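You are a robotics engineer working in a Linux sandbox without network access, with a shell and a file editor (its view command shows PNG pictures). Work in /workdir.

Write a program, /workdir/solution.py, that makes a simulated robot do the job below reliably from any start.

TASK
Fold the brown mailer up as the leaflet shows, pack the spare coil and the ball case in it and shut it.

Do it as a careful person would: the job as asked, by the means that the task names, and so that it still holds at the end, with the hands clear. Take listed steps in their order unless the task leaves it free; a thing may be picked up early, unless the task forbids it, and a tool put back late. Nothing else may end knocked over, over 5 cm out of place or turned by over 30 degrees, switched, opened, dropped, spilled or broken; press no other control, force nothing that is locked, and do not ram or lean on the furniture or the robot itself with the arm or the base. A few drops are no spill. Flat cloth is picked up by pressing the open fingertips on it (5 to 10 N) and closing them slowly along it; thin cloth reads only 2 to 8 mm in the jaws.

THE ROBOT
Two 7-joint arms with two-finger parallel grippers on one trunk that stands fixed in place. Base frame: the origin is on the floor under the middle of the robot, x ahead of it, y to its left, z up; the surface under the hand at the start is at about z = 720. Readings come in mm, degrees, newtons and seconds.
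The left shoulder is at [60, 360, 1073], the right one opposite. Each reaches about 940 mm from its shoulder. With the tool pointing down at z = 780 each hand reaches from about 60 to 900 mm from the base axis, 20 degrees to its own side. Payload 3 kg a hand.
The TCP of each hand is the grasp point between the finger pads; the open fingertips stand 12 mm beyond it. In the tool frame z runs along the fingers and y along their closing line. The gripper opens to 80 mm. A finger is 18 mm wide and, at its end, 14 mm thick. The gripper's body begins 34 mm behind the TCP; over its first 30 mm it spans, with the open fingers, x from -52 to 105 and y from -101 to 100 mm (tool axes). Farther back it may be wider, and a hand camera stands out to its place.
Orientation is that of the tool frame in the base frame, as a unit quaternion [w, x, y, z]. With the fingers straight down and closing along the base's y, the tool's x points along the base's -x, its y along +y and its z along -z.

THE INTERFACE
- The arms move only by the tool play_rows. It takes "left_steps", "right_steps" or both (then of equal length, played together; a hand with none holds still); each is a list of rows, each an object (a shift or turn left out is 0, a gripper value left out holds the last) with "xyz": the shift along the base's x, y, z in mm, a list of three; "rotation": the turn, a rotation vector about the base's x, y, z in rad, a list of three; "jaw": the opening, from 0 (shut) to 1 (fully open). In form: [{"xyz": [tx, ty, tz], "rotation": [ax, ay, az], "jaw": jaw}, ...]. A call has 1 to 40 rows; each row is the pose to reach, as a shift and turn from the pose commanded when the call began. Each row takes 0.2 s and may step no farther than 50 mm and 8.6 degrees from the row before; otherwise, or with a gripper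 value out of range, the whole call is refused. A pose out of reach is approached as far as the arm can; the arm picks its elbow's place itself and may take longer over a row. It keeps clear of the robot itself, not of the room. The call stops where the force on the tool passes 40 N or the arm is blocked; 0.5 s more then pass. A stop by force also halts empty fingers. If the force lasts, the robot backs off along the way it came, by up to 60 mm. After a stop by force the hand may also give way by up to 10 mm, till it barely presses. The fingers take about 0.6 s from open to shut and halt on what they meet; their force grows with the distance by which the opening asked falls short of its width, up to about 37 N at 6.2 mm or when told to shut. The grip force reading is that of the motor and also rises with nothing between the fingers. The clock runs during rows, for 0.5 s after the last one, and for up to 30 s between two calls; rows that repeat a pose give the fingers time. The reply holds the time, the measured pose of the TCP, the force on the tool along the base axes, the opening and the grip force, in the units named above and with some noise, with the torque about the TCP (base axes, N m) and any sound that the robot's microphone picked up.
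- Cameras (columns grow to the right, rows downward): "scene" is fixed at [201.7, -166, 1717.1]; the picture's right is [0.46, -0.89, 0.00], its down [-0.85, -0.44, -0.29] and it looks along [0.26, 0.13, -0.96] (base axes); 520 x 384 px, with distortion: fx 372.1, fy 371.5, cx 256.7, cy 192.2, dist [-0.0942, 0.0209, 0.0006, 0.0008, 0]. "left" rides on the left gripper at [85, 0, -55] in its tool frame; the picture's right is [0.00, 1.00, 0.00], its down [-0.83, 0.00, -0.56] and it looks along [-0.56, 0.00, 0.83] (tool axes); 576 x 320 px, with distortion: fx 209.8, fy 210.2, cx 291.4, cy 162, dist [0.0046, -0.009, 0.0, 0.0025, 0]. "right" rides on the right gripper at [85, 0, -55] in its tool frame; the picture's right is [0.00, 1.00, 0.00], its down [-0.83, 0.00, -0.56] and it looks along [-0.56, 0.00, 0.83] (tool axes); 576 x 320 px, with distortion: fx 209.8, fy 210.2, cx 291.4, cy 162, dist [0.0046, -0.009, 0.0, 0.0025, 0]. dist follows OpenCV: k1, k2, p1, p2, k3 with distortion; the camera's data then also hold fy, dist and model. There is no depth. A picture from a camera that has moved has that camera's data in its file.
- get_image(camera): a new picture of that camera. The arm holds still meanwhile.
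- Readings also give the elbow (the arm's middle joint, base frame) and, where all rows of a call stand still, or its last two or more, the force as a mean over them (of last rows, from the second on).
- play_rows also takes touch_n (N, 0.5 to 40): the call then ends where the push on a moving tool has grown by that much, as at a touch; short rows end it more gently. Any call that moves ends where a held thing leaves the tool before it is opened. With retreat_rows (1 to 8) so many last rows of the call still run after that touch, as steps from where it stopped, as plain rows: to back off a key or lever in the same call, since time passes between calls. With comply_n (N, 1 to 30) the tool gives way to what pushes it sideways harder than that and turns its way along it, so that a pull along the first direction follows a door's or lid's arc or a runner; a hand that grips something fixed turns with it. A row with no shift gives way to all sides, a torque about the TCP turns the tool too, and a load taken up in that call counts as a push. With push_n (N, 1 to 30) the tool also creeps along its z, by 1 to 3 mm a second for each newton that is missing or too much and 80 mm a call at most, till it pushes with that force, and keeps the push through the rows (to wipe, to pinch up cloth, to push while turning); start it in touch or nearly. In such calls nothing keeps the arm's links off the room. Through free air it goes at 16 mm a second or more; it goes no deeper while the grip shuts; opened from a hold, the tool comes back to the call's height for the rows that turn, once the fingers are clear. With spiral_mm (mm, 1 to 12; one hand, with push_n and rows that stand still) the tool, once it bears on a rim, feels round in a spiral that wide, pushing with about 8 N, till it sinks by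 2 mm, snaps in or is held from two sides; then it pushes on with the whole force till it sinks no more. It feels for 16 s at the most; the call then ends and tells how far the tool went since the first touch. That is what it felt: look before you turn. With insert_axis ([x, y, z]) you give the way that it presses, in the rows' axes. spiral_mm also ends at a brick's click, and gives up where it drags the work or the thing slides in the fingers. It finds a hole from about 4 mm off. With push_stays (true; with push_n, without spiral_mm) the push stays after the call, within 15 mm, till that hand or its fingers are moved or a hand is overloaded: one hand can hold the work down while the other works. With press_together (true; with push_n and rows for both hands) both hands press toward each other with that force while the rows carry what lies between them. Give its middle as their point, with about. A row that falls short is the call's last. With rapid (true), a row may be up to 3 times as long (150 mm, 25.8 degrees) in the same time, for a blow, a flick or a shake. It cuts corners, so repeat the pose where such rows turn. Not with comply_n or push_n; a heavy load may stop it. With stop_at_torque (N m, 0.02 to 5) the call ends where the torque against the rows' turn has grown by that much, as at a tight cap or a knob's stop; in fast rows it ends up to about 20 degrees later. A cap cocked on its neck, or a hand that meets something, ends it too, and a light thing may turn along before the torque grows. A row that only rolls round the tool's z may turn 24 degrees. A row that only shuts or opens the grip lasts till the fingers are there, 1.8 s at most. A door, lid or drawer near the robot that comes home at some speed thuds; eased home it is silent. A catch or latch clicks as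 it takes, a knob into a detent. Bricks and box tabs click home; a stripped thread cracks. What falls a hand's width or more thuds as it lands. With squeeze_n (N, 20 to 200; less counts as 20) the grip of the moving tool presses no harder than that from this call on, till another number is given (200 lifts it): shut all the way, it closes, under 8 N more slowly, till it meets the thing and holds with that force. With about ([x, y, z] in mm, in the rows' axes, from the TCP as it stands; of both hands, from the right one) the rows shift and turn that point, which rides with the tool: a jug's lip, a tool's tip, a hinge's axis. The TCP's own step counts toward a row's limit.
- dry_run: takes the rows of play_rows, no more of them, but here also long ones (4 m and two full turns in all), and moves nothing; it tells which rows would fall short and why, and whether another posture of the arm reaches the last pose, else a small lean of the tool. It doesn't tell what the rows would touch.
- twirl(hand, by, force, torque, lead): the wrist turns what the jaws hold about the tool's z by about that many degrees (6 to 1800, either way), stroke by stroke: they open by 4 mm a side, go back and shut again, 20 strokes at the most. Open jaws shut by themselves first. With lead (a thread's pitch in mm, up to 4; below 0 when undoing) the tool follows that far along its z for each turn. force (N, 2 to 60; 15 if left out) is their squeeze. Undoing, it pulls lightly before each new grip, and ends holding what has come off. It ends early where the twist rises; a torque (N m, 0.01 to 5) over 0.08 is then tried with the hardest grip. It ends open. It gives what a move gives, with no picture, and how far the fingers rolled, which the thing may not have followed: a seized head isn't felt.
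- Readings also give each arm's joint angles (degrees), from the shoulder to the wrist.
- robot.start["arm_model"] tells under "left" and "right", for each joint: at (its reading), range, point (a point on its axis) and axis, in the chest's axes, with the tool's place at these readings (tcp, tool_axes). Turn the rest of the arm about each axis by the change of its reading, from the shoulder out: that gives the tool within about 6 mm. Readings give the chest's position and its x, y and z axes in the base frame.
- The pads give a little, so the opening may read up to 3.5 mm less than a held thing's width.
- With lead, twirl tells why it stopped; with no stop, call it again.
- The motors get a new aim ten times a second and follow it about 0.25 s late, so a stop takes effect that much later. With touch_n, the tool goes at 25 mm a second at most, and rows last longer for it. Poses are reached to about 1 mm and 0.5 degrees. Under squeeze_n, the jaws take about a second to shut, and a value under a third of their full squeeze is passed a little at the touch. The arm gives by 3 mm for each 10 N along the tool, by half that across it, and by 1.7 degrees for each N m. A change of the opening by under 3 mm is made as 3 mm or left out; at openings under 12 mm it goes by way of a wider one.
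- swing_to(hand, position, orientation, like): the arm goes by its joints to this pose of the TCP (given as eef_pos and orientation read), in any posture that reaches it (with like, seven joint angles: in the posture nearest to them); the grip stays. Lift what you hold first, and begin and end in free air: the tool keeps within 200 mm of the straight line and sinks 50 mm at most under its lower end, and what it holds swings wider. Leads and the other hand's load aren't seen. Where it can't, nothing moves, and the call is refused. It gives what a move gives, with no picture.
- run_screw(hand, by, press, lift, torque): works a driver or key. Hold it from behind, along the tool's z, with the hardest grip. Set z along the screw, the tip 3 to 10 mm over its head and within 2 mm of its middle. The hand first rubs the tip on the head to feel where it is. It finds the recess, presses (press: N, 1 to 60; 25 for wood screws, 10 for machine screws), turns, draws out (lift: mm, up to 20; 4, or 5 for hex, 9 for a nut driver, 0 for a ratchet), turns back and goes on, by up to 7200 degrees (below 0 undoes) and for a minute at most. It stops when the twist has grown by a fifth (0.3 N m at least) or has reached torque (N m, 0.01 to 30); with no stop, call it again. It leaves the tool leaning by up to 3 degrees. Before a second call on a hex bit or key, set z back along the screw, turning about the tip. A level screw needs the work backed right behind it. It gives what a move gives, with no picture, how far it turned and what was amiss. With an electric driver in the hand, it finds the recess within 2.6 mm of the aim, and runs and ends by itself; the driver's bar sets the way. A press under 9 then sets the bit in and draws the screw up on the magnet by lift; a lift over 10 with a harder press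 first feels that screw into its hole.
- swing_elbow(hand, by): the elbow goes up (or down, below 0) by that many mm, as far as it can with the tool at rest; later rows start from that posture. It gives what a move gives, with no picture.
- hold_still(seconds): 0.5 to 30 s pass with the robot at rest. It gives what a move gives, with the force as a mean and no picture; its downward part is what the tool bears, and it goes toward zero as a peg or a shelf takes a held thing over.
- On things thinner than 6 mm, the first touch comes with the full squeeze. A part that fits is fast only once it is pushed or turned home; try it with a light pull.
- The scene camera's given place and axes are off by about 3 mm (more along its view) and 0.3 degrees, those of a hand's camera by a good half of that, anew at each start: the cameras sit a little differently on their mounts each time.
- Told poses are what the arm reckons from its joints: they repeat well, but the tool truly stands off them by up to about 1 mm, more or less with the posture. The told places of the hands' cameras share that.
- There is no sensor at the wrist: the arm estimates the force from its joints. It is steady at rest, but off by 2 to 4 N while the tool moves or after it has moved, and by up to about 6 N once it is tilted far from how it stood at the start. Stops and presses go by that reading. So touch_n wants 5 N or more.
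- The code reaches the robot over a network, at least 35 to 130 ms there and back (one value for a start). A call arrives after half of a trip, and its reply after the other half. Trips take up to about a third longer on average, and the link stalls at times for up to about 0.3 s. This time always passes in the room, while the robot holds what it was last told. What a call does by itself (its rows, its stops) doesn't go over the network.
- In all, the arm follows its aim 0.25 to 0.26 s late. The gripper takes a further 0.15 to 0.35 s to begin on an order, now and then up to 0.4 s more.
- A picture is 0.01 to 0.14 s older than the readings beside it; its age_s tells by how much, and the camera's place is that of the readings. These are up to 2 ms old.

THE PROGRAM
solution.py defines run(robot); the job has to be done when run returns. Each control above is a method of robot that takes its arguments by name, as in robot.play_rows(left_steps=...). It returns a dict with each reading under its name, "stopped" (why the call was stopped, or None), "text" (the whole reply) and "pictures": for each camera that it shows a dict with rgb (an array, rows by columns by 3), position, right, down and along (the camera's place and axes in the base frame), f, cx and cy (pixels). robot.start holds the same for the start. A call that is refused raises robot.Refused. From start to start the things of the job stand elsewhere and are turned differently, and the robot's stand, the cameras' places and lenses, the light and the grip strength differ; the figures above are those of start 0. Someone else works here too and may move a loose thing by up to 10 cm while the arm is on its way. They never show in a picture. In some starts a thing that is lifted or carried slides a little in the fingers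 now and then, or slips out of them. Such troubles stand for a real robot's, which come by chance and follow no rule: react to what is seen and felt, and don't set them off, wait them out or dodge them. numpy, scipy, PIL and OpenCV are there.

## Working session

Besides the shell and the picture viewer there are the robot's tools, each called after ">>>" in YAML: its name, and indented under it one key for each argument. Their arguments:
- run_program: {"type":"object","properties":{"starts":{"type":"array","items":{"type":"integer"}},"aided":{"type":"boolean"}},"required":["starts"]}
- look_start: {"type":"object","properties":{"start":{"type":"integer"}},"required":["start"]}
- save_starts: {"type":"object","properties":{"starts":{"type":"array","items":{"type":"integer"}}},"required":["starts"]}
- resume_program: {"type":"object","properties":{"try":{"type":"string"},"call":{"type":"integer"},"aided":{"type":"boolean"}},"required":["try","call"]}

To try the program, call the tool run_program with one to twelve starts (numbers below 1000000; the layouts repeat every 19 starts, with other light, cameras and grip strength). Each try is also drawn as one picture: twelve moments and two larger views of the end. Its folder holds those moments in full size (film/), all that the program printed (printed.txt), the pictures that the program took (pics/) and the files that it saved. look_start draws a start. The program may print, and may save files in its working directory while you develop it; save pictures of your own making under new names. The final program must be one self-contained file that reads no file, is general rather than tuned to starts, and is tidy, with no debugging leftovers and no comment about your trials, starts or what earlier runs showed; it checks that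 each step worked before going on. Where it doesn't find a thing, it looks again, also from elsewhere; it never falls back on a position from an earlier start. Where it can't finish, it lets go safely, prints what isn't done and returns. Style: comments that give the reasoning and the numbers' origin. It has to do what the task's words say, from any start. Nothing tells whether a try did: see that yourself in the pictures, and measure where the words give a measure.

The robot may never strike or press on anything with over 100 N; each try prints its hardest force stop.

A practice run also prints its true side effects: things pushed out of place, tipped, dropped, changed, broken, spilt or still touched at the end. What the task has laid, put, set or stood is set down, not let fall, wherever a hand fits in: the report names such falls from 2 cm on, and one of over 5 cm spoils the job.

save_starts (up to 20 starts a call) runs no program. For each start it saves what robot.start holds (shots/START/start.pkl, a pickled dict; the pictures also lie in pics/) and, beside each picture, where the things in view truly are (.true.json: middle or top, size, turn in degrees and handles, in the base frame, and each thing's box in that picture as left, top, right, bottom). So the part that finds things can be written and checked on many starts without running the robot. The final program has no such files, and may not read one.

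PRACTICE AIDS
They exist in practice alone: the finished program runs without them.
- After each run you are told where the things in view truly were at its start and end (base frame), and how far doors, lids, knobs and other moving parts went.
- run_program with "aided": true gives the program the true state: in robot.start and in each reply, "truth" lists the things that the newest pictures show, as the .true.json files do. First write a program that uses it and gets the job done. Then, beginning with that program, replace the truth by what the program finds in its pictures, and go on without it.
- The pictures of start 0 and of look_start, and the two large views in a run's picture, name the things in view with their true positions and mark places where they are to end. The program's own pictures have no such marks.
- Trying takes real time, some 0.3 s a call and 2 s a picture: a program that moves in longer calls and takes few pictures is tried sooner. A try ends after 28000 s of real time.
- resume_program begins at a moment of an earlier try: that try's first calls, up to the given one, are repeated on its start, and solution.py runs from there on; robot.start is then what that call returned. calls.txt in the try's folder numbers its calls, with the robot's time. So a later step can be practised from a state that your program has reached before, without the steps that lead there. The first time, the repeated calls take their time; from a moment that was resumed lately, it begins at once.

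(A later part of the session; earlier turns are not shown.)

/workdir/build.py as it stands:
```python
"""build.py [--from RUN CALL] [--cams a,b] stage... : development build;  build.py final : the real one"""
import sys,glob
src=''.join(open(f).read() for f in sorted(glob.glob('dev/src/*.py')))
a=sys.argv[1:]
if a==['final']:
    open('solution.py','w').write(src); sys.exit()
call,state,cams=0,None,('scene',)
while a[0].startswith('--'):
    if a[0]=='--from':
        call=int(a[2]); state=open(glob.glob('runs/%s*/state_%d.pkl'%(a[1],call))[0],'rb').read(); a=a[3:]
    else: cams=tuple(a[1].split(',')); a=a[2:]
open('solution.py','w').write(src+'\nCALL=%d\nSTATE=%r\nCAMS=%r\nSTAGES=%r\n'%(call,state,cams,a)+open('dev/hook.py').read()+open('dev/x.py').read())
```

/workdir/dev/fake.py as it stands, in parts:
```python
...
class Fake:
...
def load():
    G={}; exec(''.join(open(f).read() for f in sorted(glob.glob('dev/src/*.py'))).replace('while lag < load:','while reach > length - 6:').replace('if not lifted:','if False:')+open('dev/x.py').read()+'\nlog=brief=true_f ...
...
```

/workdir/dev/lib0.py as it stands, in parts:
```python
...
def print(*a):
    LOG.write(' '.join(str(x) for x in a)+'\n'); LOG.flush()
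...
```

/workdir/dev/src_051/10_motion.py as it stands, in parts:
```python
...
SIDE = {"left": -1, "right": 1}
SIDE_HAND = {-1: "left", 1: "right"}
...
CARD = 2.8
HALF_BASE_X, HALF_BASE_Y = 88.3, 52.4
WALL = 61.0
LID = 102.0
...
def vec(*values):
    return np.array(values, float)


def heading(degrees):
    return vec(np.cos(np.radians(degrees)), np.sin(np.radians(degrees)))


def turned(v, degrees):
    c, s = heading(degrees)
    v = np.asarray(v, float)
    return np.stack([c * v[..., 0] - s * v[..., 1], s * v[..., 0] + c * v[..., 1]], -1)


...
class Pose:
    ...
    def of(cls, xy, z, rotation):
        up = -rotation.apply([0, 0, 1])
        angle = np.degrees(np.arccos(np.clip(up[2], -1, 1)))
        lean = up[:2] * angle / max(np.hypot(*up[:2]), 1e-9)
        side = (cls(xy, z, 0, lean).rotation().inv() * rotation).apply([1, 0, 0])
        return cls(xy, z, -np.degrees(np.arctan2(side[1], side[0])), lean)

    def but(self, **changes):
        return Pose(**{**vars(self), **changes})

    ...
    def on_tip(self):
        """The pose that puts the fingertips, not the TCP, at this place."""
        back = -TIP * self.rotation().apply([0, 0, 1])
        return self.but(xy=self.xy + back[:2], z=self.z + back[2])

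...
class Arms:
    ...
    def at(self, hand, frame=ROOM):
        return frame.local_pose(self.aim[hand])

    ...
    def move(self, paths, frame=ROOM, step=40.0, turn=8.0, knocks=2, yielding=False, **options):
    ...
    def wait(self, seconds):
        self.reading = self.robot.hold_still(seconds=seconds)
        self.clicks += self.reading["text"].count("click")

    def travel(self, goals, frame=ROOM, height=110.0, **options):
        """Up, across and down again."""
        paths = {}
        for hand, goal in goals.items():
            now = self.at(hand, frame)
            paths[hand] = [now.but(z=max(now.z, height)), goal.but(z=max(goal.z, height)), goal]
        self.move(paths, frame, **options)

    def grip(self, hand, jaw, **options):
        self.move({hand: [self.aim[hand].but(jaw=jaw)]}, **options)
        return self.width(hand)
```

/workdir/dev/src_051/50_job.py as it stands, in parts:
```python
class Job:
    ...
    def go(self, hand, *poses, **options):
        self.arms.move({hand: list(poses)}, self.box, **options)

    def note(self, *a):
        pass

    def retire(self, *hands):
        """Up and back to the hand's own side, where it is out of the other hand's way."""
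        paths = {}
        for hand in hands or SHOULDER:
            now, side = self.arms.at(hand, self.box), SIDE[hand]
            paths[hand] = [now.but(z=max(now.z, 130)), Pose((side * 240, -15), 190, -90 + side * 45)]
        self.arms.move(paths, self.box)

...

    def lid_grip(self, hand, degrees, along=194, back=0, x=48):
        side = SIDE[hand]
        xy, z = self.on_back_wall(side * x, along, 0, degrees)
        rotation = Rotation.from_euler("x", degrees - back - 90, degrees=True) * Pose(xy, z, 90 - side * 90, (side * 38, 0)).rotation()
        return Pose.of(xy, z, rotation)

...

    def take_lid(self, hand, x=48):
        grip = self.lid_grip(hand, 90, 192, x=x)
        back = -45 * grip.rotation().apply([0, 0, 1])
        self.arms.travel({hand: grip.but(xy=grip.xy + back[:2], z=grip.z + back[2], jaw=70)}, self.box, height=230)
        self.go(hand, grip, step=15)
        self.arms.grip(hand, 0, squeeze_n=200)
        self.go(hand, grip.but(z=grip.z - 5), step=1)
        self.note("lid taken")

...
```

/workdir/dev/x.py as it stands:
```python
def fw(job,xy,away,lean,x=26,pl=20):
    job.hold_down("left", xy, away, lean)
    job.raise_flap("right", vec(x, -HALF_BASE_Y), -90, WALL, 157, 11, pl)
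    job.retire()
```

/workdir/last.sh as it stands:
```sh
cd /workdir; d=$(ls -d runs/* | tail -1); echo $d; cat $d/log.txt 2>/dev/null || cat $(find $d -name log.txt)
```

```bash
cd /workdir && cat > dev/src/60_shut.py <<'E'

    def pack(self, hand, xy, camera, x, width):
        side = SIDE[hand]
        grasp = Pose(xy, 6, camera, 6 * heading(camera), jaw=min(width + 30, 80)).on_tip()
        self.arms.travel({hand: grasp.but(z=60)})
        self.arms.move({hand: [grasp]}, step=10)
        held = self.arms.grip(hand, 0, squeeze_n=25)
        self.note("held %.1f" % held)
        place = Pose((x, -2), 22.5, -90, (0, -6)).on_tip()
        now = self.arms.at(hand, self.box)
        self.go(hand, now.but(z=45), place.but(xy=(side * 250, -15), z=45), place.but(xy=(side * 180, -15), z=95), place.but(z=95), step=25)
        self.go(hand, place, step=8)
        self.note("low")
        self.arms.grip(hand, held + 7)
        self.go(hand, place.but(z=100))
        self.retire(hand)
        self.note("packed")

    def wing(self, side, angle=157, z=128):
        hand = SIDE_HAND[side]

        def behind(degrees, gap=0.0, s=44):
            x, y = turned((s, CARD / 2 + gap + 10), -degrees)
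            front = np.interp(degrees, (20, 140), (0, 28))
            out = np.interp(degrees, (20, 140), (50, 40))
            return Pose((side * (77 + x), HALF_BASE_Y + y), z, -90, (side * out, -front), jaw=0).on_tip()

        start = behind(0, 12)
        self.go(hand, start.but(xy=(side * 260, -15), z=140), start.but(xy=start.xy + (side * 70, 0)), start)
        self.go(hand, *map(behind, np.linspace(0, 30, 6)), step=3)
        self.note("broken")
        self.go(hand, *map(behind, np.linspace(30, angle, 18)), step=6)
        self.arms.wait(10)
        self.note("over")
        self.go(hand, *map(behind, np.linspace(angle, 70, 6)), step=15)
        self.go(hand, behind(70).but(xy=(side * 200, -15), z=140))
        self.retire(hand)
        self.note("wing")
E
python3 dev/fake.py 505 30 -95 '@fw=90 bw=90 lfe=90 rfe=90 lbe=90 rbe=90 low=90 row=90 lwt=90 rwt=90 liw=90 riw=90' 'job.pack("left",(615,222),150,-24,50)' 'job.pack("right",(662,-241),-132,28,40)' 'job.take_lid("left",15)' '@fw=90 bw=90 low=90 row=90 lwt=90 rwt=90 liw=90 riw=90 -rlw -lfe -rfe -lbe -rbe' 'job.wing(1)' 'job.drop_lid("left")' 'job.take_lid("right",15)' '@fw=90 bw=90 low=90 row=90 lwt=90 rwt=90 liw=90 riw=90 rlw=90 -llw -lfe -rfe -lbe -rbe'  'job.wing(-1)'
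```

```text
base x 505
job.pack("left",(615,222),15 gap(94, 'palm', 'palm', 9, 1) lim(27, 'l', 'q4', 5) elbowY-335 far+174 err0 t15
     l:body/llw (-21, 2, 7)
     l:palm/llw (-9, 2, 6)
     l:palm/low (2, 6, 8)
     l:palm/lwt (2, 6, 8)
     l:palm/liw (2, 6, 8)
job.pack("right",(662,-241), gap(95, 'hub', 'hub', 17, 1) lim(24, 'r', 'q4', 13) elbowY-345 far+240 err0 t16
     r:palm/row (2, 14, 8)
     r:palm/rwt (2, 14, 8)
     r:palm/riw (2, 14, 8)
job.take_lid("left",15)      gap(178, 'palm', 'palm', 19, 3) lim(30, 'l', 'q4', 18) elbowY-345 far+165 err0 t6
     l:palm/tf (-9, 19, 3)
     l:f1/tf (-1, 20, 1)
     l:f2/tf (-1, 20, 1)
     l:cam/tf (0, 21, 4)
     l:body/tf (1, 21, 4)
     l:u1/tf (3, 20, 1)
     l:u2/tf (3, 20, 1)
job.wing(1)                  gap(19, 'palm', 'palm', 24, 29) lim(20, 'r', 'q5', 24) elbowY-346 far+163 err0 t29
     r:dark/tf (4, 24, 29)
job.drop_lid("left")         gap(178, 'palm', 'palm', 28, 1) lim(29, 'l', 'q4', 31) elbowY-346 far+165 err0 t5
     l:palm/tf (-9, 28, 1)
     l:f1/tf (-1, 28, 1)
     l:f2/tf (-1, 28, 1)
     l:cam/tf (0, 28, 1)
     l:body/tf (1, 28, 1)
     l:u1/tf (3, 28, 1)
     l:u2/tf (3, 28, 1)
job.take_lid("right",15)     gap(146, 'hub', 'hub', 33, 3) lim(26, 'r', 'q4', 32) elbowY-376 far+153 err0 t6
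     r:palm/tf (-9, 33, 3)
     r:f1/tf (-1, 34, 1)
     r:f2/tf (-1, 34, 1)
     r:cam/tf (0, 35, 4)
     r:body/tf (1, 35, 4)
     r:u1/tf (3, 34, 1)
     r:u2/tf (3, 34, 1)
job.wing(-1)                 gap(19, 'palm', 'palm', 38, 29) lim(27, 'l', 'q4', 41) elbowY-217 far+160 err0 t29
     l:dark/tf (4, 38, 29)
```

```bash
cd /workdir && python3 - <<'E'
s=open('dev/src/50_job.py').read()
s=s.replace("""    def take_lid(self, hand, x=48):
        grip = self.lid_grip(hand, 90, 192, x=x)""","""    def take_lid(self, hand, x=48, along=192):
        grip = self.lid_grip(hand, 90, along, x=x)""")
open('dev/src/50_job.py','w').write(s)
E
python3 dev/fake.py 505 30 -95 '@fw=90 bw=90 lfe=90 rfe=90 lbe=90 rbe=90 low=90 row=90 lwt=90 rwt=90 liw=90 riw=90' 'job.pack("left",(615,222),100,-24,50)'  'job.take_lid("left",30,198)'
L='true_frame(job,("left",))'; R='true_frame(job,("right",))'
python3 build.py --from 051 232 'job.pack("right",(662,-241),-132,28,40)' "$L" 'job.pack("left",(615,222),100,-24,50)' "$L" 'job.take_lid("left",30,198)' "$R" 'job.wing(1)' 'job.drop_lid("left")' "$L" 'job.take_lid("right",30,198)' "$L" 'job.wing(-1)' "$L"
```

```text
base x 505
job.pack("left",(615,222),10 gap(87, 'hub', 'palm', 6, 5) lim(28, 'l', 'q4', 5) elbowY-335 far+214 err0 t16
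     l:palm/low (2, 6, 8)
     l:palm/lwt (2, 6, 8)
     l:palm/liw (2, 6, 8)
job.take_lid("left",30,198)  gap(193, 'palm', 'palm', 11, 3) lim(30, 'l', 'q4', 10) elbowY-335 far+166 err0 t6
     l:f1/tf (-1, 12, 1)
     l:f2/tf (-1, 12, 1)
     l:palm/tf (-1, 13, 4)
     l:u1/tf (3, 12, 1)
     l:u2/tf (3, 12, 1)
```

>>> resume_program:
  try: "051_start7"
  call: 232
  aided: true

```text
start 7: the program ran to its end; ended at 628 s after 63 calls; force stops 0; side effects: spares flap is still touched; picture: runs/052_start7/film.png
truly, at the start (base frame, mm): brown mailer middle [521.0, 25.0, 721.0], turned -95.0 degrees; spare coil middle [614.0, 223.0, 729.0], turned -171.0 degrees; brown mailer inside top [525.0, 25.0, 723.0], turned -95.0 degrees; ball case middle [662.0, -241.0, 729.0], turned -132.0 degrees; brown mailer left wall top middle [535.0, 177.0, 721.0], turned to 0.0 degrees (shut 90.0, open 0.0); brown mailer left inner wall middle [538.0, 210.0, 721.0], turned to 0.0 degrees (shut 90.0, open 0.0); brown mailer left outer wall middle [532.0, 144.0, 721.0], turned to -0.0 degrees (shut 90.0, open 0.0); brown mailer left back ear middle [612.0, 125.0, 721.0], turned to 0.0 degrees (shut 90.0, open 0.0); brown mailer left front ear middle [450.0, 140.0, 721.0], turned to -0.0 degrees (shut 90.0, open 0.0); brown mailer left lid wing middle [694.0, 109.0, 721.0], turned to 0.0 degrees (shut 90.0, open 0.0); brown mailer right inner wall middle [504.0, -160.0, 721.0], turned to 0.0 degrees (shut 90.0, open 0.0); brown mailer right wall top middle [507.0, -127.0, 721.0], turned to 0.0 degrees (shut 90.0, open 0.0); brown mailer back wall middle [604.0, 18.0, 721.0], turned to -0.0 degrees (shut 90.0, open 0.0); brown mailer right outer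 wall middle [510.0, -93.0, 721.0], turned to -0.0 degrees (shut 90.0, open 0.0); brown mailer front wall middle [439.0, 33.0, 721.0], turned to 0.0 degrees (shut 90.0, open 0.0); brown mailer right back ear middle [592.0, -90.0, 721.0], turned to 0.0 degrees (shut 90.0, open 0.0)
truly, at the end (base frame, mm): brown mailer middle [506.0, 31.0, 721.0], turned -95.0 degrees; spare coil middle [508.0, 55.0, 732.0], turned -96.0 degrees; brown mailer inside top [510.0, 30.0, 723.0], turned -95.0 degrees; ball case middle [501.0, 0.0, 732.0], turned 175.0 degrees; brown mailer tuck flap middle [559.0, 26.0, 911.0], turned to 0.5 degrees (shut 90.0, open 0.0); brown mailer lid middle [559.0, 26.0, 833.0], turned to -0.5 degrees (shut 90.0, open 0.0); brown mailer right lid wing middle [530.0, -48.0, 834.0], turned to 92.1 degrees (shut 90.0, open 0.0); brown mailer left lid wing middle [543.0, 104.0, 834.0], turned to 92.1 degrees (shut 90.0, open 0.0); brown mailer right wall top middle [499.0, -54.0, 783.0], turned to 85.5 degrees (shut 90.0, open 0.0); brown mailer back wall middle [558.0, 26.0, 752.0], turned to 90.0 degrees (shut 90.0, open 0.0); brown mailer right back ear middle [528.0, -57.0, 751.0], turned to 89.5 degrees (shut 90.0, open 0.0); brown mailer right inner wall middle [499.0, -50.0, 753.0], turned to 93.8 degrees (shut 90.0, open 0.0); brown mailer left wall top middle [513.0, 116.0, 783.0], turned to 82.6 degrees (shut 90.0, open 0.0); brown mailer front wall middle [453.0, 35.0, 752.0], turned to 89.6 degrees (shut 90.0, open 0.0); brown mailer left inner wall middle [513.0, 112.0, 753.0], turned to 96.7 degrees (shut 90.0, open 0.0); brown mailer left outer wall middle [513.0, 119.0, 752.0], turned to 89.6 degrees (shut 90.0, open 0.0)
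truly, parts that move: brown mailer left wall top turns from 90 (shut) to 0 (open) degrees: 0 at the start, -0.9 to 84.1 on the way, 82.6 at the end; brown mailer left inner wall turns from 90 (shut) to 0 (open) degrees: 0 at the start, 0 to 131.3 on the way, 96.7 at the end; brown mailer left outer wall turns from 90 (shut) to 0 (open) degrees: -0 at the start, -2.2 to 90.5 on the way, 89.6 at the end; brown mailer left back ear turns from 90 (shut) to 0 (open) degrees: 0 at the start, 0 to 138.9 on the way, 89.5 at the end; brown mailer left front ear turns from 90 (shut) to 0 (open) degrees: -0 at the start, -19.8 to 135.1 on the way, 89.5 at the end; brown mailer left lid wing turns from 90 (shut) to 0 (open) degrees: 0 at the start, -1.5 to 155 on the way, 92.1 at the end; brown mailer right inner wall turns from 90 (shut) to 0 (open) degrees: 0 at the start, 0 to 137.3 on the way, 93.8 at the end; brown mailer right wall top turns from 90 (shut) to 0 (open) degrees: 0 at the start, -0.9 to 87 on the way, 85.5 at the end
```

```bash
cd /workdir && ./last.sh
```

```text
runs/052_start7
236 t=515 held 39.7: box(0 0 0) lbe=90 lfe=90 liw=96 low=90 lwt=83 rbe=90 riw=94 row=90 rwt=86 || l(-239 -15 190) e(1 0 0) F(0 0 -1) w50 | r(257 177 17) e(0 0 -1) F(-1 0 1) w40 | 
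239 t=522 low: box(0 0 0) bw=90 fw=89 lfe=90 liw=96 low=90 lwt=83 rbe=90 rfe=89 riw=94 row=90 rwt=86 || l(-239 -15 190) e(1 0 0) F(1 0 -1) w50 | r(28 -4 34) e(0 0 0) F(0 0 0) w40 | 
243 t=527 packed: box(0 0 0) lbe=90 lfe=90 liw=96 low=90 lwt=83 rbe=90 rfe=89 riw=94 row=90 rwt=86 || l(-240 -15 190) e(0 0 0) F(1 0 -2) w50 | r(239 -15 190) e(-1 0 0) F(-1 -1 0) w47 | 
== call 243 after job.pack("right",(662,-241),-132,28,40)
== call 244 after true_frame(job,("left",))
248 t=533 held 49.9: box(0 0 0) bw=90 lbe=90 lfe=90 liw=96 low=90 lwt=83 rfe=89 riw=94 row=90 rwt=86 || l(-201 90 18) e(1 0 0) F(1 -1 0) w50 | r(239 -15 190) e(-1 0 0) F(-1 -1 2) w47 | 
251 t=540 low: box(0 0 0) bw=90 fw=89 lbe=90 lfe=90 liw=96 low=90 lwt=83 rfe=89 riw=94 row=90 rwt=86 || l(-24 -3 35) e(0 0 0) F(2 0 0) w50 | r(239 -15 190) e(-1 0 0) F(0 0 1) w47 | 
255 t=545 packed: box(0 0 0) lbe=90 lfe=90 liw=96 low=90 lwt=83 rbe=90 rfe=89 riw=94 row=90 rwt=86 || l(-240 -15 190) e(0 0 0) F(2 1 -1) w57 | r(239 -15 190) e(-1 0 0) F(0 0 0) w47 | 
== call 255 after job.pack("left",(615,222),100,-24,50)
== call 256 after true_frame(job,("left",))
261 t=552 lid taken: box(0 0 0) bw=90 fw=89 lbe=90 lfe=90 liw=96 low=90 lwt=83 rwt=86 || l(-30 53 200) e(0 1 5) F(-1 -1 10) w3 | r(239 -15 190) e(-1 0 0) F(-1 -1 -1) w47 | 
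== call 261 after job.take_lid("left",30,198)
== call 262 after true_frame(job,("right",))
265 t=560 broken: box(0 0 0) bw=90 fw=89 liw=96 low=90 lwt=83 riw=94 rlw=31 row=90 rwt=86 || l(-30 53 200) e(0 0 5) F(0 -3 10) w3 | r(131 40 136) e(1 1 0) F(-2 2 2) w0 | 
268 t=577 over: box(-1 -1 0) bw=90 fw=90 liw=97 low=90 lwt=83 riw=94 rlw=154 row=90 rwt=86 || l(-30 53 200) e(0 1 5) F(1 0 9) w3 | r(49 19 136) e(1 0 0) F(2 -2 1) w0 | 
272 t=583 wing: box(-1 -1 0) bw=90 fw=90 liw=97 low=90 lwt=83 riw=94 rlw=92 row=90 rwt=86 || l(-30 53 200) e(0 1 5) F(1 0 9) w3 | r(241 -15 190) e(1 0 0) F(0 -1 1) w0 | 
== call 272 after job.wing(1)
277 t=589 lid free: box(-1 -1 0) bw=90 fw=90 liw=97 low=90 lwt=83 riw=94 rlw=92 row=90 rwt=86 || l(-240 -15 190) e(0 0 0) F(2 0 0) w50 | r(241 -15 190) e(1 0 0) F(-1 -1 1) w0 | 
== call 277 after job.drop_lid("left")
== call 278 after true_frame(job,("left",))
283 t=597 lid taken: box(0 0 0) bw=90 fw=90 liw=97 low=90 lwt=83 riw=94 rlw=92 row=90 rwt=86 || l(-239 -14 190) e(0 0 0) F(-1 0 1) w50 | r(31 53 199) e(1 1 4) F(-1 0 14) w3 | 
== call 283 after job.take_lid("right",30,198)
== call 284 after true_frame(job,("left",))
287 t=605 broken: box(0 0 0) bw=90 fw=90 liw=97 llw=30 low=90 lwt=83 riw=94 rlw=92 row=90 rwt=86 || l(-131 41 136) e(-1 1 0) F(-3 3 0) w0 | r(30 53 199) e(0 0 4) F(-1 -2 15) w3 | 
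290 t=622 over: box(0 0 0) bw=90 fw=90 liw=97 llw=155 low=90 lwt=83 riw=94 rlw=92 row=90 rwt=86 || l(-49 20 136) e(0 0 0) F(-2 0 1) w0 | r(30 53 199) e(0 1 4) F(-2 0 13) w3 | 
294 t=628 wing: box(0 0 0) bw=90 fw=90 liw=97 llw=92 low=90 lwt=83 riw=94 rlw=92 row=90 rwt=86 || l(-239 -15 190) e(1 0 0) F(2 0 1) w0 | r(30 53 199) e(0 1 4) F(-2 -1 13) w3 | 
== call 294 after job.wing(-1)
== call 295 after true_frame(job,("left",))
```

```bash
cd /workdir && cat >> dev/src/60_shut.py <<'E'

    @staticmethod
    def on_flap(lid, flap, along, off=0.0):
        """(y, z) of a point that rides on the tuck flap: so far from its crease and off its outer face."""
        return vec(HALF_BASE_Y, CARD / 2 + WALL) + LID * heading(90 + lid) + turned((along, -off), 90 + lid + flap)

    def bend_flap(self, hand, angle=90, x=30, along=35):
        def pinch(flap, press=4):
            y, z = self.on_flap(0, flap, along)
            rotation = Rotation.from_euler("x", flap, degrees=True) * self.lid_grip(hand, 90).rotation()
            return Pose.of((SIDE[hand] * x, y), z - press, rotation)

        self.go(hand, *map(pinch, np.linspace(0, angle, 19)), step=4)
        self.arms.wait(9)
        self.note("flap over")
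        self.go(hand, *(pinch(a, 0) for a in np.linspace(angle - 5, 55, 7)))
        self.arms.grip(hand, 40)
        now = self.arms.at(hand, self.box)
        back = -50 * now.rotation().apply([0, 0, 1])
        self.go(hand, now.but(xy=now.xy + back[:2], z=now.z + back[2]), step=15)
        self.go(hand, Pose((SIDE[hand] * 170, -40), 220, -90 + SIDE[hand] * 45))
        self.retire(hand)
        self.note("flap")

    def astride_lid(self, hand, lid, flap, along, slack=0.0):
        """Upright, with the front fingertip on the tuck flap and the rear one on the lid."""
        y, z = self.on_flap(lid, flap, along, CARD / 2)
        rear = HALF_BASE_Y - (z - WALL - CARD / 2) * np.tan(np.radians(lid)) + CARD / 2 / np.cos(np.radians(lid))
        opening = min(rear + slack - y, 80)
        return Pose((0, y + opening / 2), z, 90 - SIDE[hand] * 90, jaw=opening).on_tip()

    def shut(self, hand):
        first = self.astride_lid(hand, 6, 84, 36, 12)
        self.arms.travel({hand: first.but(z=first.z + 45)}, self.box, height=240)
        self.go(hand, first, step=4)
        self.note("flat")
        for a in ((15, 92, 38), (25, 97, 38), (35, 101, 38), (45, 105, 38), (53, 109, 38), (59, 111, 38), (63, 111, 38)):
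            self.go(hand, self.astride_lid(hand, *a), step=2.5)
            self.note("shut %s" % (a,))
E
python3 dev/fake.py 505 30 -95 'job.take_lid("right",30,198)' '@fw=90 bw=90 low=90 row=90 lwt=90 rwt=90 liw=90 riw=90 rlw=92 llw=92 -tf -lfe -rfe -lbe -rbe' 'job.bend_flap("right")' '@fw=90 bw=90 low=90 row=90 lwt=90 rwt=90 liw=90 riw=90 -rlw -llw -l -tf -lfe -rfe -lbe -rbe' 'job.shut("right")' 'job.retire()' 'job.shut("left")'
python3 - <<'E'
import sys; sys.path.insert(0,'dev'); import fake
G=fake.load(); j=G['Job'](fake.Fake())
for a in ((6,84,36,12),(15, 92, 38), (25, 97, 38), (35, 101, 38), (45, 105, 38), (53, 109, 38), (59, 111, 38), (63, 111, 38)):
    p=j.astride_lid('right',*a); print(a,p.xy.round(1),round(p.z-12,1),round(p.jaw,1),'tip',j.on_flap(a[0],a[1],54,1.4).round(1),'ridge',j.on_flap(a[0],a[1],0).round(1))
E
```

```text
base x 505
job.take_lid("right",30,198) gap(160, 'hub', 'hub', 3, 3) lim(26, 'r', 'q4', 2) elbowY-344 far+152 err0 t6
job.bend_flap("right")       gap(144, 'hub', 'hub', 6, 4) lim(-58, 'r', 'q7', 6) elbowY-380 far+152 err0 t22
     r:body/fw (-4, 6, 19)
     r:body/row (-4, 6, 19)
     r:body/rwt (-4, 6, 19)
     r:body/riw (-4, 6, 19)
     r:palm/rlw (1, 6, 19)
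     r:palm/rwt (2, 6, 19)
     r:palm/riw (2, 6, 19)
job.shut("right")            gap(50, 'palm', 'hub', 18, 6) lim(-51, 'r', 'q6', 12) elbowY-384 far+156 err0 t20
job.retire()                 gap(56, 'l7', 'hub', 21, 1) lim(-36, 'r', 'q6', 21) elbowY-383 far+156 err0 t2
job.shut("left")             gap(62, 'l6', 'hub', 23, 8) lim(30, 'l', 'q4', 22) elbowY-383 far+136 err0 t20
(6, 84, 36, 12) [ 0.  30.4] 165.2 49.3 tip [-12.3 165.2] ridge [ 41.7 163.8]
(15, 92, 38) [0.  9.7] 151.2 40.8 tip [-26.  146.5] ridge [ 26.  160.9]
(25, 97, 38) [ 0. -2.] 135.9 43.3 tip [-37.2 127.4] ridge [  9.3 154.8]
(35, 101, 38) [ 0.  -9.7] 119.6 47.6 tip [-44.6 108.1] ridge [ -6.1 146. ]
(45, 105, 38) [  0.  -12.7] 102.3 54.4 tip [-47.9  88.5] ridge [-19.7 134.5]
(53, 109, 38) [  0.  -10.7] 88.1 62.8 tip [-47.1  72.9] ridge [-29.1 123.8]
(59, 111, 38) [ 0.  -6.7] 77.8 72.6 tip [-45.8  62. ] ridge [-35.  114.9]
(63, 111, 38) [ 0.  -3.8] 71.1 80 tip [-45.5  55.1] ridge [-38.5 108.7]
```

```bash
cd /workdir && cat dev/kin.py && python3 - <<'E'
import sys; sys.path.insert(0,'dev'); import fake, numpy as np
from scipy.spatial.transform import Rotation
np.set_printoptions(precision=0,suppress=True,linewidth=200)
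G=fake.load(); Pose=G['Pose']
print(fake.ARM['right'].lim.T)
for hand in ('right','left'):
  for lean in (38,20,0,-20):
    f=fake.Fake(); j=G['Job'](f); f.job=j; j.box=G['Frame']((505,30),-95); j.retire(); side=G['SIDE'][hand]
    print(hand,lean)
    for a in range(0,91,15):
        y,z=j.on_flap(0,a,35)
        R=Rotation.from_euler('x',a,degrees=True)*Pose((0,0),0,90-side*90,(side*lean,0)).rotation()
        j.go(hand,Pose.of((side*30,y),z,R)); 
        if a%30==0 or a==75: print('  ',a,f.q[hand])
E
```

```text
import numpy as np
from scipy.spatial.transform import Rotation as Rot
def rotm(a,t):
    K=np.array([[0,-a[2],a[1]],[a[2],0,-a[0]],[-a[1],a[0],0]]); return np.eye(3)+np.sin(t)*K+(1-np.cos(t))*K@K
class Arm:
    def __init__(s,start,h):
        m=start['arm_model'][h]; c=np.array(start['chest position'])
        s.at=np.array(m['at']); s.P=np.array(m['point'])+c; s.A=np.array(m['axis']); s.A/=np.linalg.norm(s.A,axis=1)[:,None]
        s.tcp=np.array(m['tcp'])+c; s.R=np.array(m['tool_axes']).T; s.lim=np.array(m['range'])
    def fk(s,q):
        R=np.eye(3); t=np.zeros(3); P=[]; A=[]; F=[]
        for i in range(7):
            p=R@s.P[i]+t; a=R@s.A[i]; P.append(p); A.append(a)
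            Q=rotm(a,np.radians(q[i]-s.at[i])); R=Q@R; t=Q@(t-p)+p; F.append((R,t))
        return R@s.tcp+t,R@s.R,np.array(P),np.array(A)
    def follow(s,q,p,R,W=np.ones(7),n=3):
        q=np.array(q,float)
        for _ in range(n):
            t,Q,P,A=s.fk(q); J=np.vstack([np.cross(A,t-P).T/1000,A.T])
            e=np.r_[(p-t)/1000,Rot.from_matrix(R@Q.T).as_rotvec()]
            q+=np.degrees(W*(J.T@np.linalg.solve((J*W)@J.T+1e-5*np.eye(6),e)))
        return q
[[-164.  -99. -164.    6. -164.  -33. -209.]
 [ 164.   99.  164.  174.  164.  179.  119.]]
right 38
   0 [  15.   19.   19.  124.   62.   27. -107.]
   30 [  18.   19.   22.  121.  136.    7. -193.]
   60 [  41.   16.   -3.  134.  181.   36. -250.]
   75 [  44.   19.   -5.  139.  186.   56. -262.]
   90 [  46.   25.   -6.  142.  189.   76. -270.]
right 20
   0 [ 19.  18.  15. 123.  23.  29. -71.]
   30 [ 53.  18. -14. 139.   6. -11. -56.]
   60 [ 82.  40. -35. 140.  26. -46. -60.]
   75 [ 86.  53. -35. 135.  37. -59. -61.]
   90 [ 87.  67. -36. 127.  49. -69. -63.]
right 0
   0 [ 24.  22.  12. 114.  -6.  45. -45.]
   30 [ 43.  16.  -6. 128. -54.  22.   1.]
   60 [  60.   19.  -16.  130. -105.   40.   55.]
   75 [  65.   23.  -15.  131. -113.   57.   68.]
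   90 [  70.   31.  -15.  130. -115.   74.   76.]
right -20
   0 [ 29.  29.  12. 100. -21.  68. -34.]
   30 [ 40.  21.   5. 117. -50.  52.   0.]
   60 [ 52.  24.  -1. 122. -81.  61.  40.]
   75 [ 58.  29.  -3. 122. -90.  72.  54.]
   90 [ 62.  36.  -5. 119. -95.  85.  66.]
left 38
   0 [   7.   17.   20.  125.   54.   38. -114.]
   30 [   3.   15.   30.  131.  107.   17. -178.]
   60 [   9.   14.   21.  139.  156.   39. -243.]
   75 [   9.   17.   18.  144.  162.   58. -259.]
   90 [  10.   24.   16.  146.  161.   77. -273.]
left 20
   0 [ 11.  16.  18. 125.  24.  34. -87.]
   30 [  -6.   20.   46.  139.   46.  -13. -115.]
   60 [ -11.   48.   52.  144.   19.  -66. -118.]
   75 [  -5.   57.   43.  139.    5.  -84. -120.]
   90 [   1.   66.   36.  130.   -6.  -97. -123.]
left 0
   0 [ 18.  18.  14. 119.  -6.  43. -59.]
   30 [ 36.  13.  -8. 134. -61.  11.  -8.]
   60 [  52.   14.  -15.  136. -130.   34.   66.]
   75 [  56.   17.  -13.  141. -136.   55.   77.]
   90 [  59.   25.  -12.  142. -136.   77.   84.]
left -20
   0 [ 23.  23.  13. 110. -26.  61. -44.]
   30 [ 32.  15.   6. 127. -60.  40.  -4.]
   60 [ 42.  16.   2. 133. -99.  52.  44.]
   75 [  46.   21.    2.  135. -109.   67.   61.]
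   90 [  51.   29.    1.  133. -112.   84.   73.]
```

```bash
cd /workdir && python3 - <<'E'
s=open('dev/src/50_job.py').read()
s=s.replace("def lid_grip(self, hand, degrees, along=194, back=0, x=48):","def lid_grip(self, hand, degrees, along=194, back=0, x=48, lean=38):")
s=s.replace("(side * 38, 0)).rotation()","(side * lean, 0)).rotation()")
s=s.replace("""    def take_lid(self, hand, x=48, along=192):
        grip = self.lid_grip(hand, 90, along, x=x)""","""    def take_lid(self, hand, x=48, along=192, lean=38):
        grip = self.lid_grip(hand, 90, along, x=x, lean=lean)""")
open('dev/src/50_job.py','w').write(s)
s=open('dev/src/60_shut.py').read()
s=s.replace("def bend_flap(self, hand, angle=90, x=30, along=35):","def bend_flap(self, hand, angle=85, x=0, along=35, lean=-15):")
s=s.replace("self.lid_grip(hand, 90).rotation()","self.lid_grip(hand, 90, lean=lean).rotation()")
s=s.replace("np.linspace(angle - 5, 55, 7)","np.linspace(angle - 5, 0.6 * angle, 7)")
s=s.replace("""        self.go(hand, *map(pinch, np.linspace(0, angle, 19)), step=4)""","""        self.take_lid(hand, x, 163 + along, lean)
        self.go(hand, *map(pinch, np.linspace(0, angle, 19)), step=4)""")
open('dev/src/60_shut.py','w').write(s)
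E
for h in right left; do python3 dev/fake.py 460,505,540 30 -95  '@fw=90 bw=90 low=90 row=90 lwt=90 rwt=90 liw=90 riw=90 rlw=92 llw=92 -tf -lfe -rfe -lbe -rbe' "job.bend_flap('$h')" '@fw=90 bw=90 low=90 row=90 lwt=90 rwt=90 liw=90 riw=90 -rlw -llw -l -tf -lfe -rfe -lbe -rbe' "job.shut('$h')" ; done
```

```text
base x 460
job.bend_flap('right')       gap(6, 'hub', 'l7', 6, 8) lim(17, 'r', 'q4', 11) elbowY-361 far+160 err0 t27
     r:body/fw (4, 6, 19)
job.shut('right')            gap(68, 'hub', 'hub', 13, 6) lim(18, 'r', 'q4', 12) elbowY-386 far+136 err0 t20
base x 505
job.bend_flap('right')       gap(5, 'hub', 'l7', 6, 8) lim(25, 'r', 'q4', 11) elbowY-344 far+160 err0 t27
     r:body/fw (4, 6, 19)
job.shut('right')            gap(63, 'hub', 'hub', 13, 6) lim(26, 'r', 'q4', 12) elbowY-360 far+136 err0 t20
base x 540
job.bend_flap('right')       gap(4, 'hub', 'l7', 6, 8) lim(31, 'r', 'q4', 11) elbowY-337 far+160 err0 t27
     r:body/fw (4, 6, 19)
job.shut('right')            gap(61, 'hub', 'hub', 13, 5) lim(32, 'r', 'q4', 12) elbowY-344 far+136 err0 t20
base x 460
job.bend_flap('left')        gap(45, 'l7', 'hub', 6, 9) lim(19, 'l', 'q4', 10) elbowY-344 far+156 err0 t27
     l:body/fw (4, 6, 19)
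job.shut('left')             gap(77, 'hub', 'hub', 14, 3) lim(22, 'l', 'q4', 12) elbowY-344 far+136 err0 t20
base x 505
job.bend_flap('left')        gap(42, 'l7', 'hub', 6, 9) lim(25, 'l', 'q4', 10) elbowY-335 far+156 err0 t27
     l:body/fw (4, 6, 19)
job.shut('left')             gap(71, 'hub', 'hub', 14, 3) lim(30, 'l', 'q4', 12) elbowY-335 far+136 err0 t20
base x 540
job.bend_flap('left')        gap(39, 'l7', 'hub', 6, 9) lim(31, 'l', 'q4', 10) elbowY-330 far+156 err0 t27
     l:body/fw (4, 6, 19)
job.shut('left')             gap(68, 'hub', 'hub', 14, 4) lim(36, 'l', 'q4', 12) elbowY-330 far+136 err0 t20
```

```bash
cd /workdir && L='true_frame(job,("left",))'; R='true_frame(job,("right",))'
python3 build.py --cams scene,right --from 052 295 'job.drop_lid("right")' 'job.go("right",Pose((290,10),150,-10))' "$L" 'job.bend_flap("left")' "$L" 'job.shut("left")'
```

```text
(no output)
```

>>> resume_program:
  try: "052_start7"
  call: 295
  aided: true

```text
start 7: the program ran to its end; ended at 691 s after 51 calls; force stops 0; side effects: spares lid is still touched; picture: runs/053_start7/film.png
truly, at the start (base frame, mm): brown mailer middle [521.0, 25.0, 721.0], turned -95.0 degrees; spare coil middle [614.0, 223.0, 729.0], turned -171.0 degrees; brown mailer inside top [525.0, 25.0, 723.0], turned -95.0 degrees; ball case middle [662.0, -241.0, 729.0], turned -132.0 degrees; brown mailer left wall top middle [535.0, 177.0, 721.0], turned to 0.0 degrees (shut 90.0, open 0.0); brown mailer left inner wall middle [538.0, 210.0, 721.0], turned to 0.0 degrees (shut 90.0, open 0.0); brown mailer left outer wall middle [532.0, 144.0, 721.0], turned to -0.0 degrees (shut 90.0, open 0.0); brown mailer left back ear middle [612.0, 125.0, 721.0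], turned to 0.0 degrees (shut 90.0, open 0.0); brown mailer left front ear middle [450.0, 140.0, 721.0], turned to -0.0 degrees (shut 90.0, open 0.0); brown mailer left lid wing middle [694.0, 109.0, 721.0], turned to 0.0 degrees (shut 90.0, open 0.0); brown mailer right inner wall middle [504.0, -160.0, 721.0], turned to 0.0 degrees (shut 90.0, open 0.0); brown mailer right wall top middle [507.0, -127.0, 721.0], turned to 0.0 degrees (shut 90.0, open 0.0); brown mailer back wall middle [604.0, 18.0, 721.0], turned to -0.0 degrees (shut 90.0, open 0.0); brown mailer right outer wall middle [510.0, -93.0, 721.0], turned to -0.0 degrees (shut 90.0, open 0.0); brown mailer front wall middle [439.0, 33.0, 721.0], turned to 0.0 degrees (shut 90.0, open 0.0); brown mailer right back ear middle [592.0, -90.0, 721.0], turned to 0.0 degrees (shut 90.0, open 0.0)
truly, at the end (base frame, mm): brown mailer middle [568.0, 26.0, 721.0], turned -94.0 degrees; spare coil middle [595.0, 49.0, 732.0], turned -94.0 degrees; ball case middle [589.0, -6.0, 732.0], turned 176.0 degrees; brown mailer tuck flap middle [496.0, 31.0, 779.0], turned to 36.9 degrees (shut 90.0, open 0.0); brown mailer front wall middle [516.0, 30.0, 752.0], turned to 90.8 degrees (shut 90.0, open 0.0); brown mailer lid middle [569.0, 26.0, 788.0], turned to 83.6 degrees (shut 90.0, open 0.0); brown mailer left lid wing middle [572.0, 102.0, 766.0], turned to 92.0 degrees (shut 90.0, open 0.0); brown mailer right lid wing middle [562.0, -50.0, 765.0], turned to 92.1 degrees (shut 90.0, open 0.0); brown mailer left wall top middle [574.0, 111.0, 783.0], turned to 82.4 degrees (shut 90.0, open 0.0); brown mailer right wall top middle [562.0, -59.0, 783.0], turned to 85.4 degrees (shut 90.0, open 0.0); brown mailer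 right inner wall middle [562.0, -55.0, 753.0], turned to 93.9 degrees (shut 90.0, open 0.0); brown mailer left outer wall middle [574.0, 114.0, 752.0], turned to 89.6 degrees (shut 90.0, open 0.0); brown mailer right outer wall middle [562.0, -62.0, 752.0], turned to 89.6 degrees (shut 90.0, open 0.0); brown mailer back wall middle [620.0, 22.0, 752.0], turned to 90.6 degrees (shut 90.0, open 0.0); leaflet middle [931.0, 43.0, 853.0], turned -90.0 degrees
truly, parts that move: brown mailer left wall top turns from 90 (shut) to 0 (open) degrees: 0 at the start, 0 to 82.8 on the way, 82.4 at the end; brown mailer left inner wall turns from 90 (shut) to 0 (open) degrees: 0 at the start, 0 to 96.8 on the way, 96.8 at the end; brown mailer left outer wall turns from 90 (shut) to 0 (open) degrees: -0 at the start, -0 to 89.6 on the way, 89.6 at the end; brown mailer left back ear turns from 90 (shut) to 0 (open) degrees: 0 at the start, 0 to 89.5 on the way, 89.5 at the end; brown mailer left front ear turns from 90 (shut) to 0 (open) degrees: -0 at the start, -0 to 89.5 on the way, 89.5 at the end; brown mailer left lid wing turns from 90 (shut) to 0 (open) degrees: 0 at the start, -1.3 to 155 on the way, 92 at the end; brown mailer right inner wall turns from 90 (shut) to 0 (open) degrees: 0 at the start, 0 to 93.9 on the way, 93.9 at the end; brown mailer right wall top turns from 90 (shut) to 0 (open) degrees: 0 at the start, 0 to 85.7 on the way, 85.4 at the end
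```

```bash
cd /workdir && ./last.sh | sed -E 's/ (liw|riw|low|row|lwt|rwt|lfe|rfe|lbe|rbe)=[0-9]+//g'
```

```text
runs/053_start7
301 t=636 lid free: box(0 0 0) fw=90 llw=92 rlw=92 || l(-239 -15 190) e(1 0 0) F(1 1 1) w0 | r(240 -15 189) e(0 0 -1) F(-2 0 0) w50 | 
== call 301 after job.drop_lid("right")
== call 302 after job.go("right",Pose((290,10),150,-10))
== call 303 after true_frame(job,("left",))
309 t=646 lid taken: box(1 0 0) bw=90 llw=92 rlw=92 || l(0 54 200) e(0 1 5) F(-2 0 11) w3 | r(290 9 150) e(0 -1 0) F(0 0 0) w50 | 
313 t=660 flap over: box(2 2 1) bw=89 fw=90 llw=92 l=2 rlw=92 tf=84 || l(0 18 166) e(0 0 3) F(0 -1 8) w3 | r(290 9 150) e(0 -1 0) F(0 -1 0) w50 | 
320 t=669 flap: box(1 5 1) llw=92 rlw=92 tf=49 || l(-240 -14 190) e(0 1 0) F(2 -2 1) w40 | r(290 9 150) e(0 -1 0) F(1 -1 0) w50 | 
== call 320 after job.bend_flap("left")
== call 321 after true_frame(job,("left",))
325 t=675 flat: box(0 0 0) bw=90 fw=90 llw=92 rlw=92 tf=49 || l(0 31 177) e(0 0 0) F(3 -1 0) w50 | r(289 -1 150) e(0 -1 0) F(-1 0 0) w50 | 
328 t=678 shut (15, 92, 38): box(0 0 0) bw=90 fw=90 llw=92 l=11 rlw=92 tf=49 || l(0 12 173) e(0 2 10) F(-3 -3 22) w40 | r(289 -1 150) e(0 -1 0) F(-1 0 0) w50 | 
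331 t=680 shut (25, 97, 38): box(0 8 0) z22 tilt24 bw=89 fw=90 llw=92 l=62 rlw=92 tf=28 || l(0 -1 150) e(0 1 2) F(2 0 8) w43 | r(289 -1 150) e(0 -1 0) F(-1 0 0) w50 | 
334 t=682 shut (35, 101, 38): box(0 12 0) z28 tilt32 bw=89 fw=90 llw=92 l=80 rlw=92 tf=20 || l(0 -10 134) e(0 0 2) F(2 -1 4) w48 | r(289 -1 150) e(0 -1 0) F(-1 0 0) w50 | 
337 t=685 shut (45, 105, 38): box(0 56 0) bw=90 fw=91 llw=92 l=68 rlw=92 tf=36 || l(0 -13 114) e(0 0 0) F(3 -1 2) w55 | r(289 -1 150) e(0 -1 0) F(0 -1 0) w50 | 
340 t=687 shut (53, 109, 38): box(0 56 0) bw=90 fw=91 llw=92 l=74 rlw=92 tf=36 || l(0 -11 100) e(0 0 0) F(1 0 2) w63 | r(289 -1 150) e(0 -1 0) F(1 0 0) w50 | 
343 t=690 shut (59, 111, 38): box(0 56 0) bw=90 fw=91 llw=92 l=79 rlw=92 tf=37 || l(0 -7 90) e(0 0 1) F(1 0 3) w72 | r(289 -1 150) e(0 -1 0) F(1 0 0) w50 | 
346 t=691 shut (63, 111, 38): box(0 57 0) bw=91 fw=91 llw=92 l=84 rlw=92 tf=37 || l(0 -4 83) e(0 0 0) F(1 1 2) w80 | r(289 -1 150) e(0 -1 0) F(1 0 -1) w50 | 
== call 346 after job.shut("left")
```

```bash
cd /workdir && python3 - <<'E'
s=open('dev/src/60_shut.py').read()
i=s.index("    def astride_lid")
s=s[:i]+'''    def astride_lid(self, hand, lid, flap, along, slack=0.0):
        """Upright, with the front fingertip on the tuck flap and the rear one on the lid."""
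        y, z = self.on_flap(lid, flap, along, CARD / 2)
        if lid + flap < 90:
            y += 14
        rear = HALF_BASE_Y - (z - WALL - CARD / 2) * np.tan(np.radians(lid)) + CARD / 2 / np.cos(np.radians(lid))
        opening = min(rear + slack - y, 80)
        return Pose((0, y + opening / 2), z, 90 - SIDE[hand] * 90, jaw=opening).on_tip()

    def shut(self, hand):
        first = self.astride_lid(hand, 0, 45, 44, 20)
        self.arms.travel({hand: first.but(z=first.z + 10)}, self.box, height=240)
        for a in ((0, 50, 45, 20), (0, 65, 47, 16), (0, 80, 49, 12), (0, 91, 36, 8), (0, 103, 37, 6), (12, 103, 38), (25, 103, 38), (35, 103, 38), (45, 105, 38), (53, 109, 38), (59, 111, 38), (63, 111, 38)):
            self.go(hand, self.astride_lid(hand, *a), step=2.5)
            self.note("shut %s" % (a,))
'''
open('dev/src/60_shut.py','w').write(s)
E
python3 build.py --cams scene,right --from 053 321 'job.shut("left")'
```

```text
(no output)
```

>>> resume_program:
  try: "053_start7"
  call: 321
  aided: true

```text
start 7: the program ran to its end; ended at 696 s after 37 calls; force stops 0; side effects: spares lid is still touched; spares flap is still touched; picture: runs/054_start7/film.png
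truly, at the start (base frame, mm): brown mailer middle [521.0, 25.0, 721.0], turned -95.0 degrees; spare coil middle [614.0, 223.0, 729.0], turned -171.0 degrees; brown mailer inside top [525.0, 25.0, 723.0], turned -95.0 degrees; ball case middle [662.0, -241.0, 729.0], turned -132.0 degrees; brown mailer left wall top middle [535.0, 177.0, 721.0], turned to 0.0 degrees (shut 90.0, open 0.0); brown mailer left inner wall middle [538.0, 210.0, 721.0], turned to 0.0 degrees (shut 90.0, open 0.0); brown mailer left outer wall middle [532.0, 144.0, 721.0], turned to -0.0 degrees (shut 90.0, open 0.0); brown mailer left back ear middle [612.0, 125.0, 721.0], turned to 0.0 degrees (shut 90.0, open 0.0); brown mailer left front ear middle [450.0, 140.0, 721.0], turned to -0.0 degrees (shut 90.0, open 0.0); brown mailer left lid wing middle [694.0, 109.0, 721.0], turned to 0.0 degrees (shut 90.0, open 0.0); brown mailer right inner wall middle [504.0, -160.0, 721.0], turned to 0.0 degrees (shut 90.0, open 0.0); brown mailer right wall top middle [507.0, -127.0, 721.0], turned to 0.0 degrees (shut 90.0, open 0.0); brown mailer back wall middle [604.0, 18.0, 721.0], turned to -0.0 degrees (shut 90.0, open 0.0); brown mailer right outer wall middle [510.0, -93.0, 721.0], turned to -0.0 degrees (shut 90.0, open 0.0); brown mailer front wall middle [439.0, 33.0, 721.0], turned to 0.0 degrees (shut 90.0, open 0.0); brown mailer right back ear middle [592.0, -90.0, 721.0], turned to 0.0 degrees (shut 90.0, open 0.0)
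truly, at the end (base frame, mm): brown mailer middle [513.0, 30.0, 721.0], turned -94.0 degrees; spare coil middle [513.0, 54.0, 732.0], turned -95.0 degrees; brown mailer inside top [517.0, 29.0, 723.0], turned -94.0 degrees; ball case middle [508.0, -1.0, 732.0], turned 176.0 degrees; brown mailer lid middle [523.0, 29.0, 811.0], turned to 55.3 degrees (shut 90.0, open 0.0); brown mailer tuck flap middle [474.0, 32.0, 814.0], turned to 110.1 degrees (shut 90.0, open 0.0); brown mailer front wall middle [460.0, 33.0, 752.0], turned to 89.6 degrees (shut 90.0, open 0.0); brown mailer left lid wing middle [515.0, 106.0, 793.0], turned to 92.0 degrees (shut 90.0, open 0.0); brown mailer right lid wing middle [505.0, -46.0, 793.0], turned to 92.1 degrees (shut 90.0, open 0.0); brown mailer back wall middle [565.0, 26.0, 752.0], turned to 90.4 degrees (shut 90.0, open 0.0); brown mailer left wall top middle [519.0, 115.0, 783.0], turned to 82.5 degrees (shut 90.0, open 0.0); brown mailer right wall top middle [507.0, -55.0, 783.0], turned to 85.4 degrees (shut 90.0, open 0.0); brown mailer left inner wall middle [518.0, 111.0, 753.0], turned to 96.8 degrees (shut 90.0, open 0.0); brown mailer right inner wall middle [507.0, -52.0, 753.0], turned to 93.9 degrees (shut 90.0, open 0.0); brown mailer left outer wall middle [519.0, 118.0, 752.0], turned to 89.6 degrees (shut 90.0, open 0.0); brown mailer left front ear middle [489.0, 117.0, 751.0], turned to 89.5 degrees (shut 90.0, open 0.0)
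truly, parts that move: brown mailer left wall top turns from 90 (shut) to 0 (open) degrees: 0 at the start, 0 to 82.6 on the way, 82.5 at the end; brown mailer left inner wall turns from 90 (shut) to 0 (open) degrees: 0 at the start, 0 to 96.8 on the way, 96.8 at the end; brown mailer left outer wall turns from 90 (shut) to 0 (open) degrees: -0 at the start, -0 to 89.6 on the way, 89.6 at the end; brown mailer left back ear turns from 90 (shut) to 0 (open) degrees: 0 at the start, 0 to 0 on the way, 0 at the end; brown mailer left front ear turns from 90 (shut) to 0 (open) degrees: -0 at the start, -0 to 89.5 on the way, 89.5 at the end; brown mailer left lid wing turns from 90 (shut) to 0 (open) degrees: 0 at the start, 0 to 92.1 on the way, 92 at the end; brown mailer right inner wall turns from 90 (shut) to 0 (open) degrees: 0 at the start, 0 to 93.9 on the way, 93.9 at the end; brown mailer right wall top turns from 90 (shut) to 0 (open) degrees: 0 at the start, 0 to 85.5 on the way, 85.4 at the end
```

```bash
cd /workdir && cat > lastb.sh <<'E'
./last.sh | sed -E 's/ (liw|riw|low|row|lwt|rwt|lfe|rfe|lbe|rbe)=[0-9]+//g'
E
chmod +x lastb.sh; ./lastb.sh
```

```text
runs/054_start7
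325 t=673 shut (0, 50, 45, 20): box(0 0 0) bw=90 fw=90 llw=92 rlw=92 tf=49 || l(0 54 207) e(0 0 1) F(1 0 1) w41 | r(289 -1 149) e(0 0 -1) F(-1 0 -1) w50 | 
328 t=675 shut (0, 65, 47, 16): box(0 0 0) bw=90 fw=90 llw=92 l=3 rlw=92 tf=58 || l(0 48 198) e(0 0 1) F(1 0 2) w46 | r(289 -1 149) e(0 0 -1) F(-1 0 -1) w50 | 
331 t=677 shut (0, 80, 49, 12): box(0 0 0) bw=90 fw=90 llw=92 l=3 rlw=92 tf=73 || l(0 43 187) e(0 1 1) F(0 0 2) w46 | r(290 -1 149) e(0 -1 -1) F(0 0 0) w50 | 
334 t=678 shut (0, 91, 36, 8): box(0 0 0) bw=90 fw=90 llw=92 l=4 rlw=92 tf=84 || l(0 39 179) e(0 0 2) F(1 -1 3) w46 | r(289 -1 149) e(0 0 -1) F(-1 0 0) w50 | 
337 t=680 shut (0, 103, 37, 6): box(0 0 0) bw=90 fw=90 llw=92 l=4 rlw=92 tf=98 || l(0 39 171) e(0 1 2) F(2 -1 6) w43 | r(289 -1 149) e(0 0 -1) F(-1 0 0) w50 | 
340 t=683 shut (12, 103, 38): box(0 0 0) bw=91 fw=90 llw=92 l=14 rlw=92 tf=100 || l(0 17 162) e(0 1 2) F(1 1 4) w40 | r(289 -1 149) e(0 0 -1) F(0 0 0) w50 | 
343 t=686 shut (25, 103, 38): box(0 0 0) bw=91 fw=90 llw=92 l=27 rlw=92 tf=100 || l(0 -1 146) e(0 -1 2) F(1 1 3) w43 | r(290 -1 149) e(0 -1 -1) F(0 -1 0) w50 | 
346 t=688 shut (35, 103, 38): box(0 -1 0) bw=91 fw=90 llw=92 l=31 rlw=92 tf=105 || l(0 -9 132) e(0 0 1) F(0 0 3) w47 | r(289 -1 149) e(0 0 -1) F(0 -1 0) w50 | 
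349 t=691 shut (45, 105, 38): box(0 -1 0) bw=91 fw=90 llw=92 l=39 rlw=92 tf=107 || l(0 -13 117) e(0 0 2) F(0 0 5) w56 | r(289 -1 149) e(0 0 -1) F(0 -1 1) w50 | 
352 t=693 shut (53, 109, 38): box(0 -1 0) bw=91 fw=90 llw=92 l=45 rlw=92 tf=112 || l(0 -11 103) e(0 0 3) F(-1 -2 9) w63 | r(290 -1 149) e(0 -1 -1) F(0 -1 1) w50 | 
355 t=695 shut (59, 111, 38): box(0 1 0) bw=91 fw=90 llw=92 l=51 rlw=92 tf=112 || l(0 -6 93) e(0 1 3) F(-1 -4 9) w73 | r(289 -1 150) e(0 -1 0) F(0 -1 1) w50 | 
358 t=696 shut (63, 111, 38): box(0 2 0) bw=90 fw=90 llw=92 l=55 rlw=92 tf=110 || l(0 -4 87) e(0 0 4) F(-1 -5 11) w80 | r(289 -1 150) e(0 -1 0) F(0 -1 1) w50 | 
== call 358 after job.shut("left")
```

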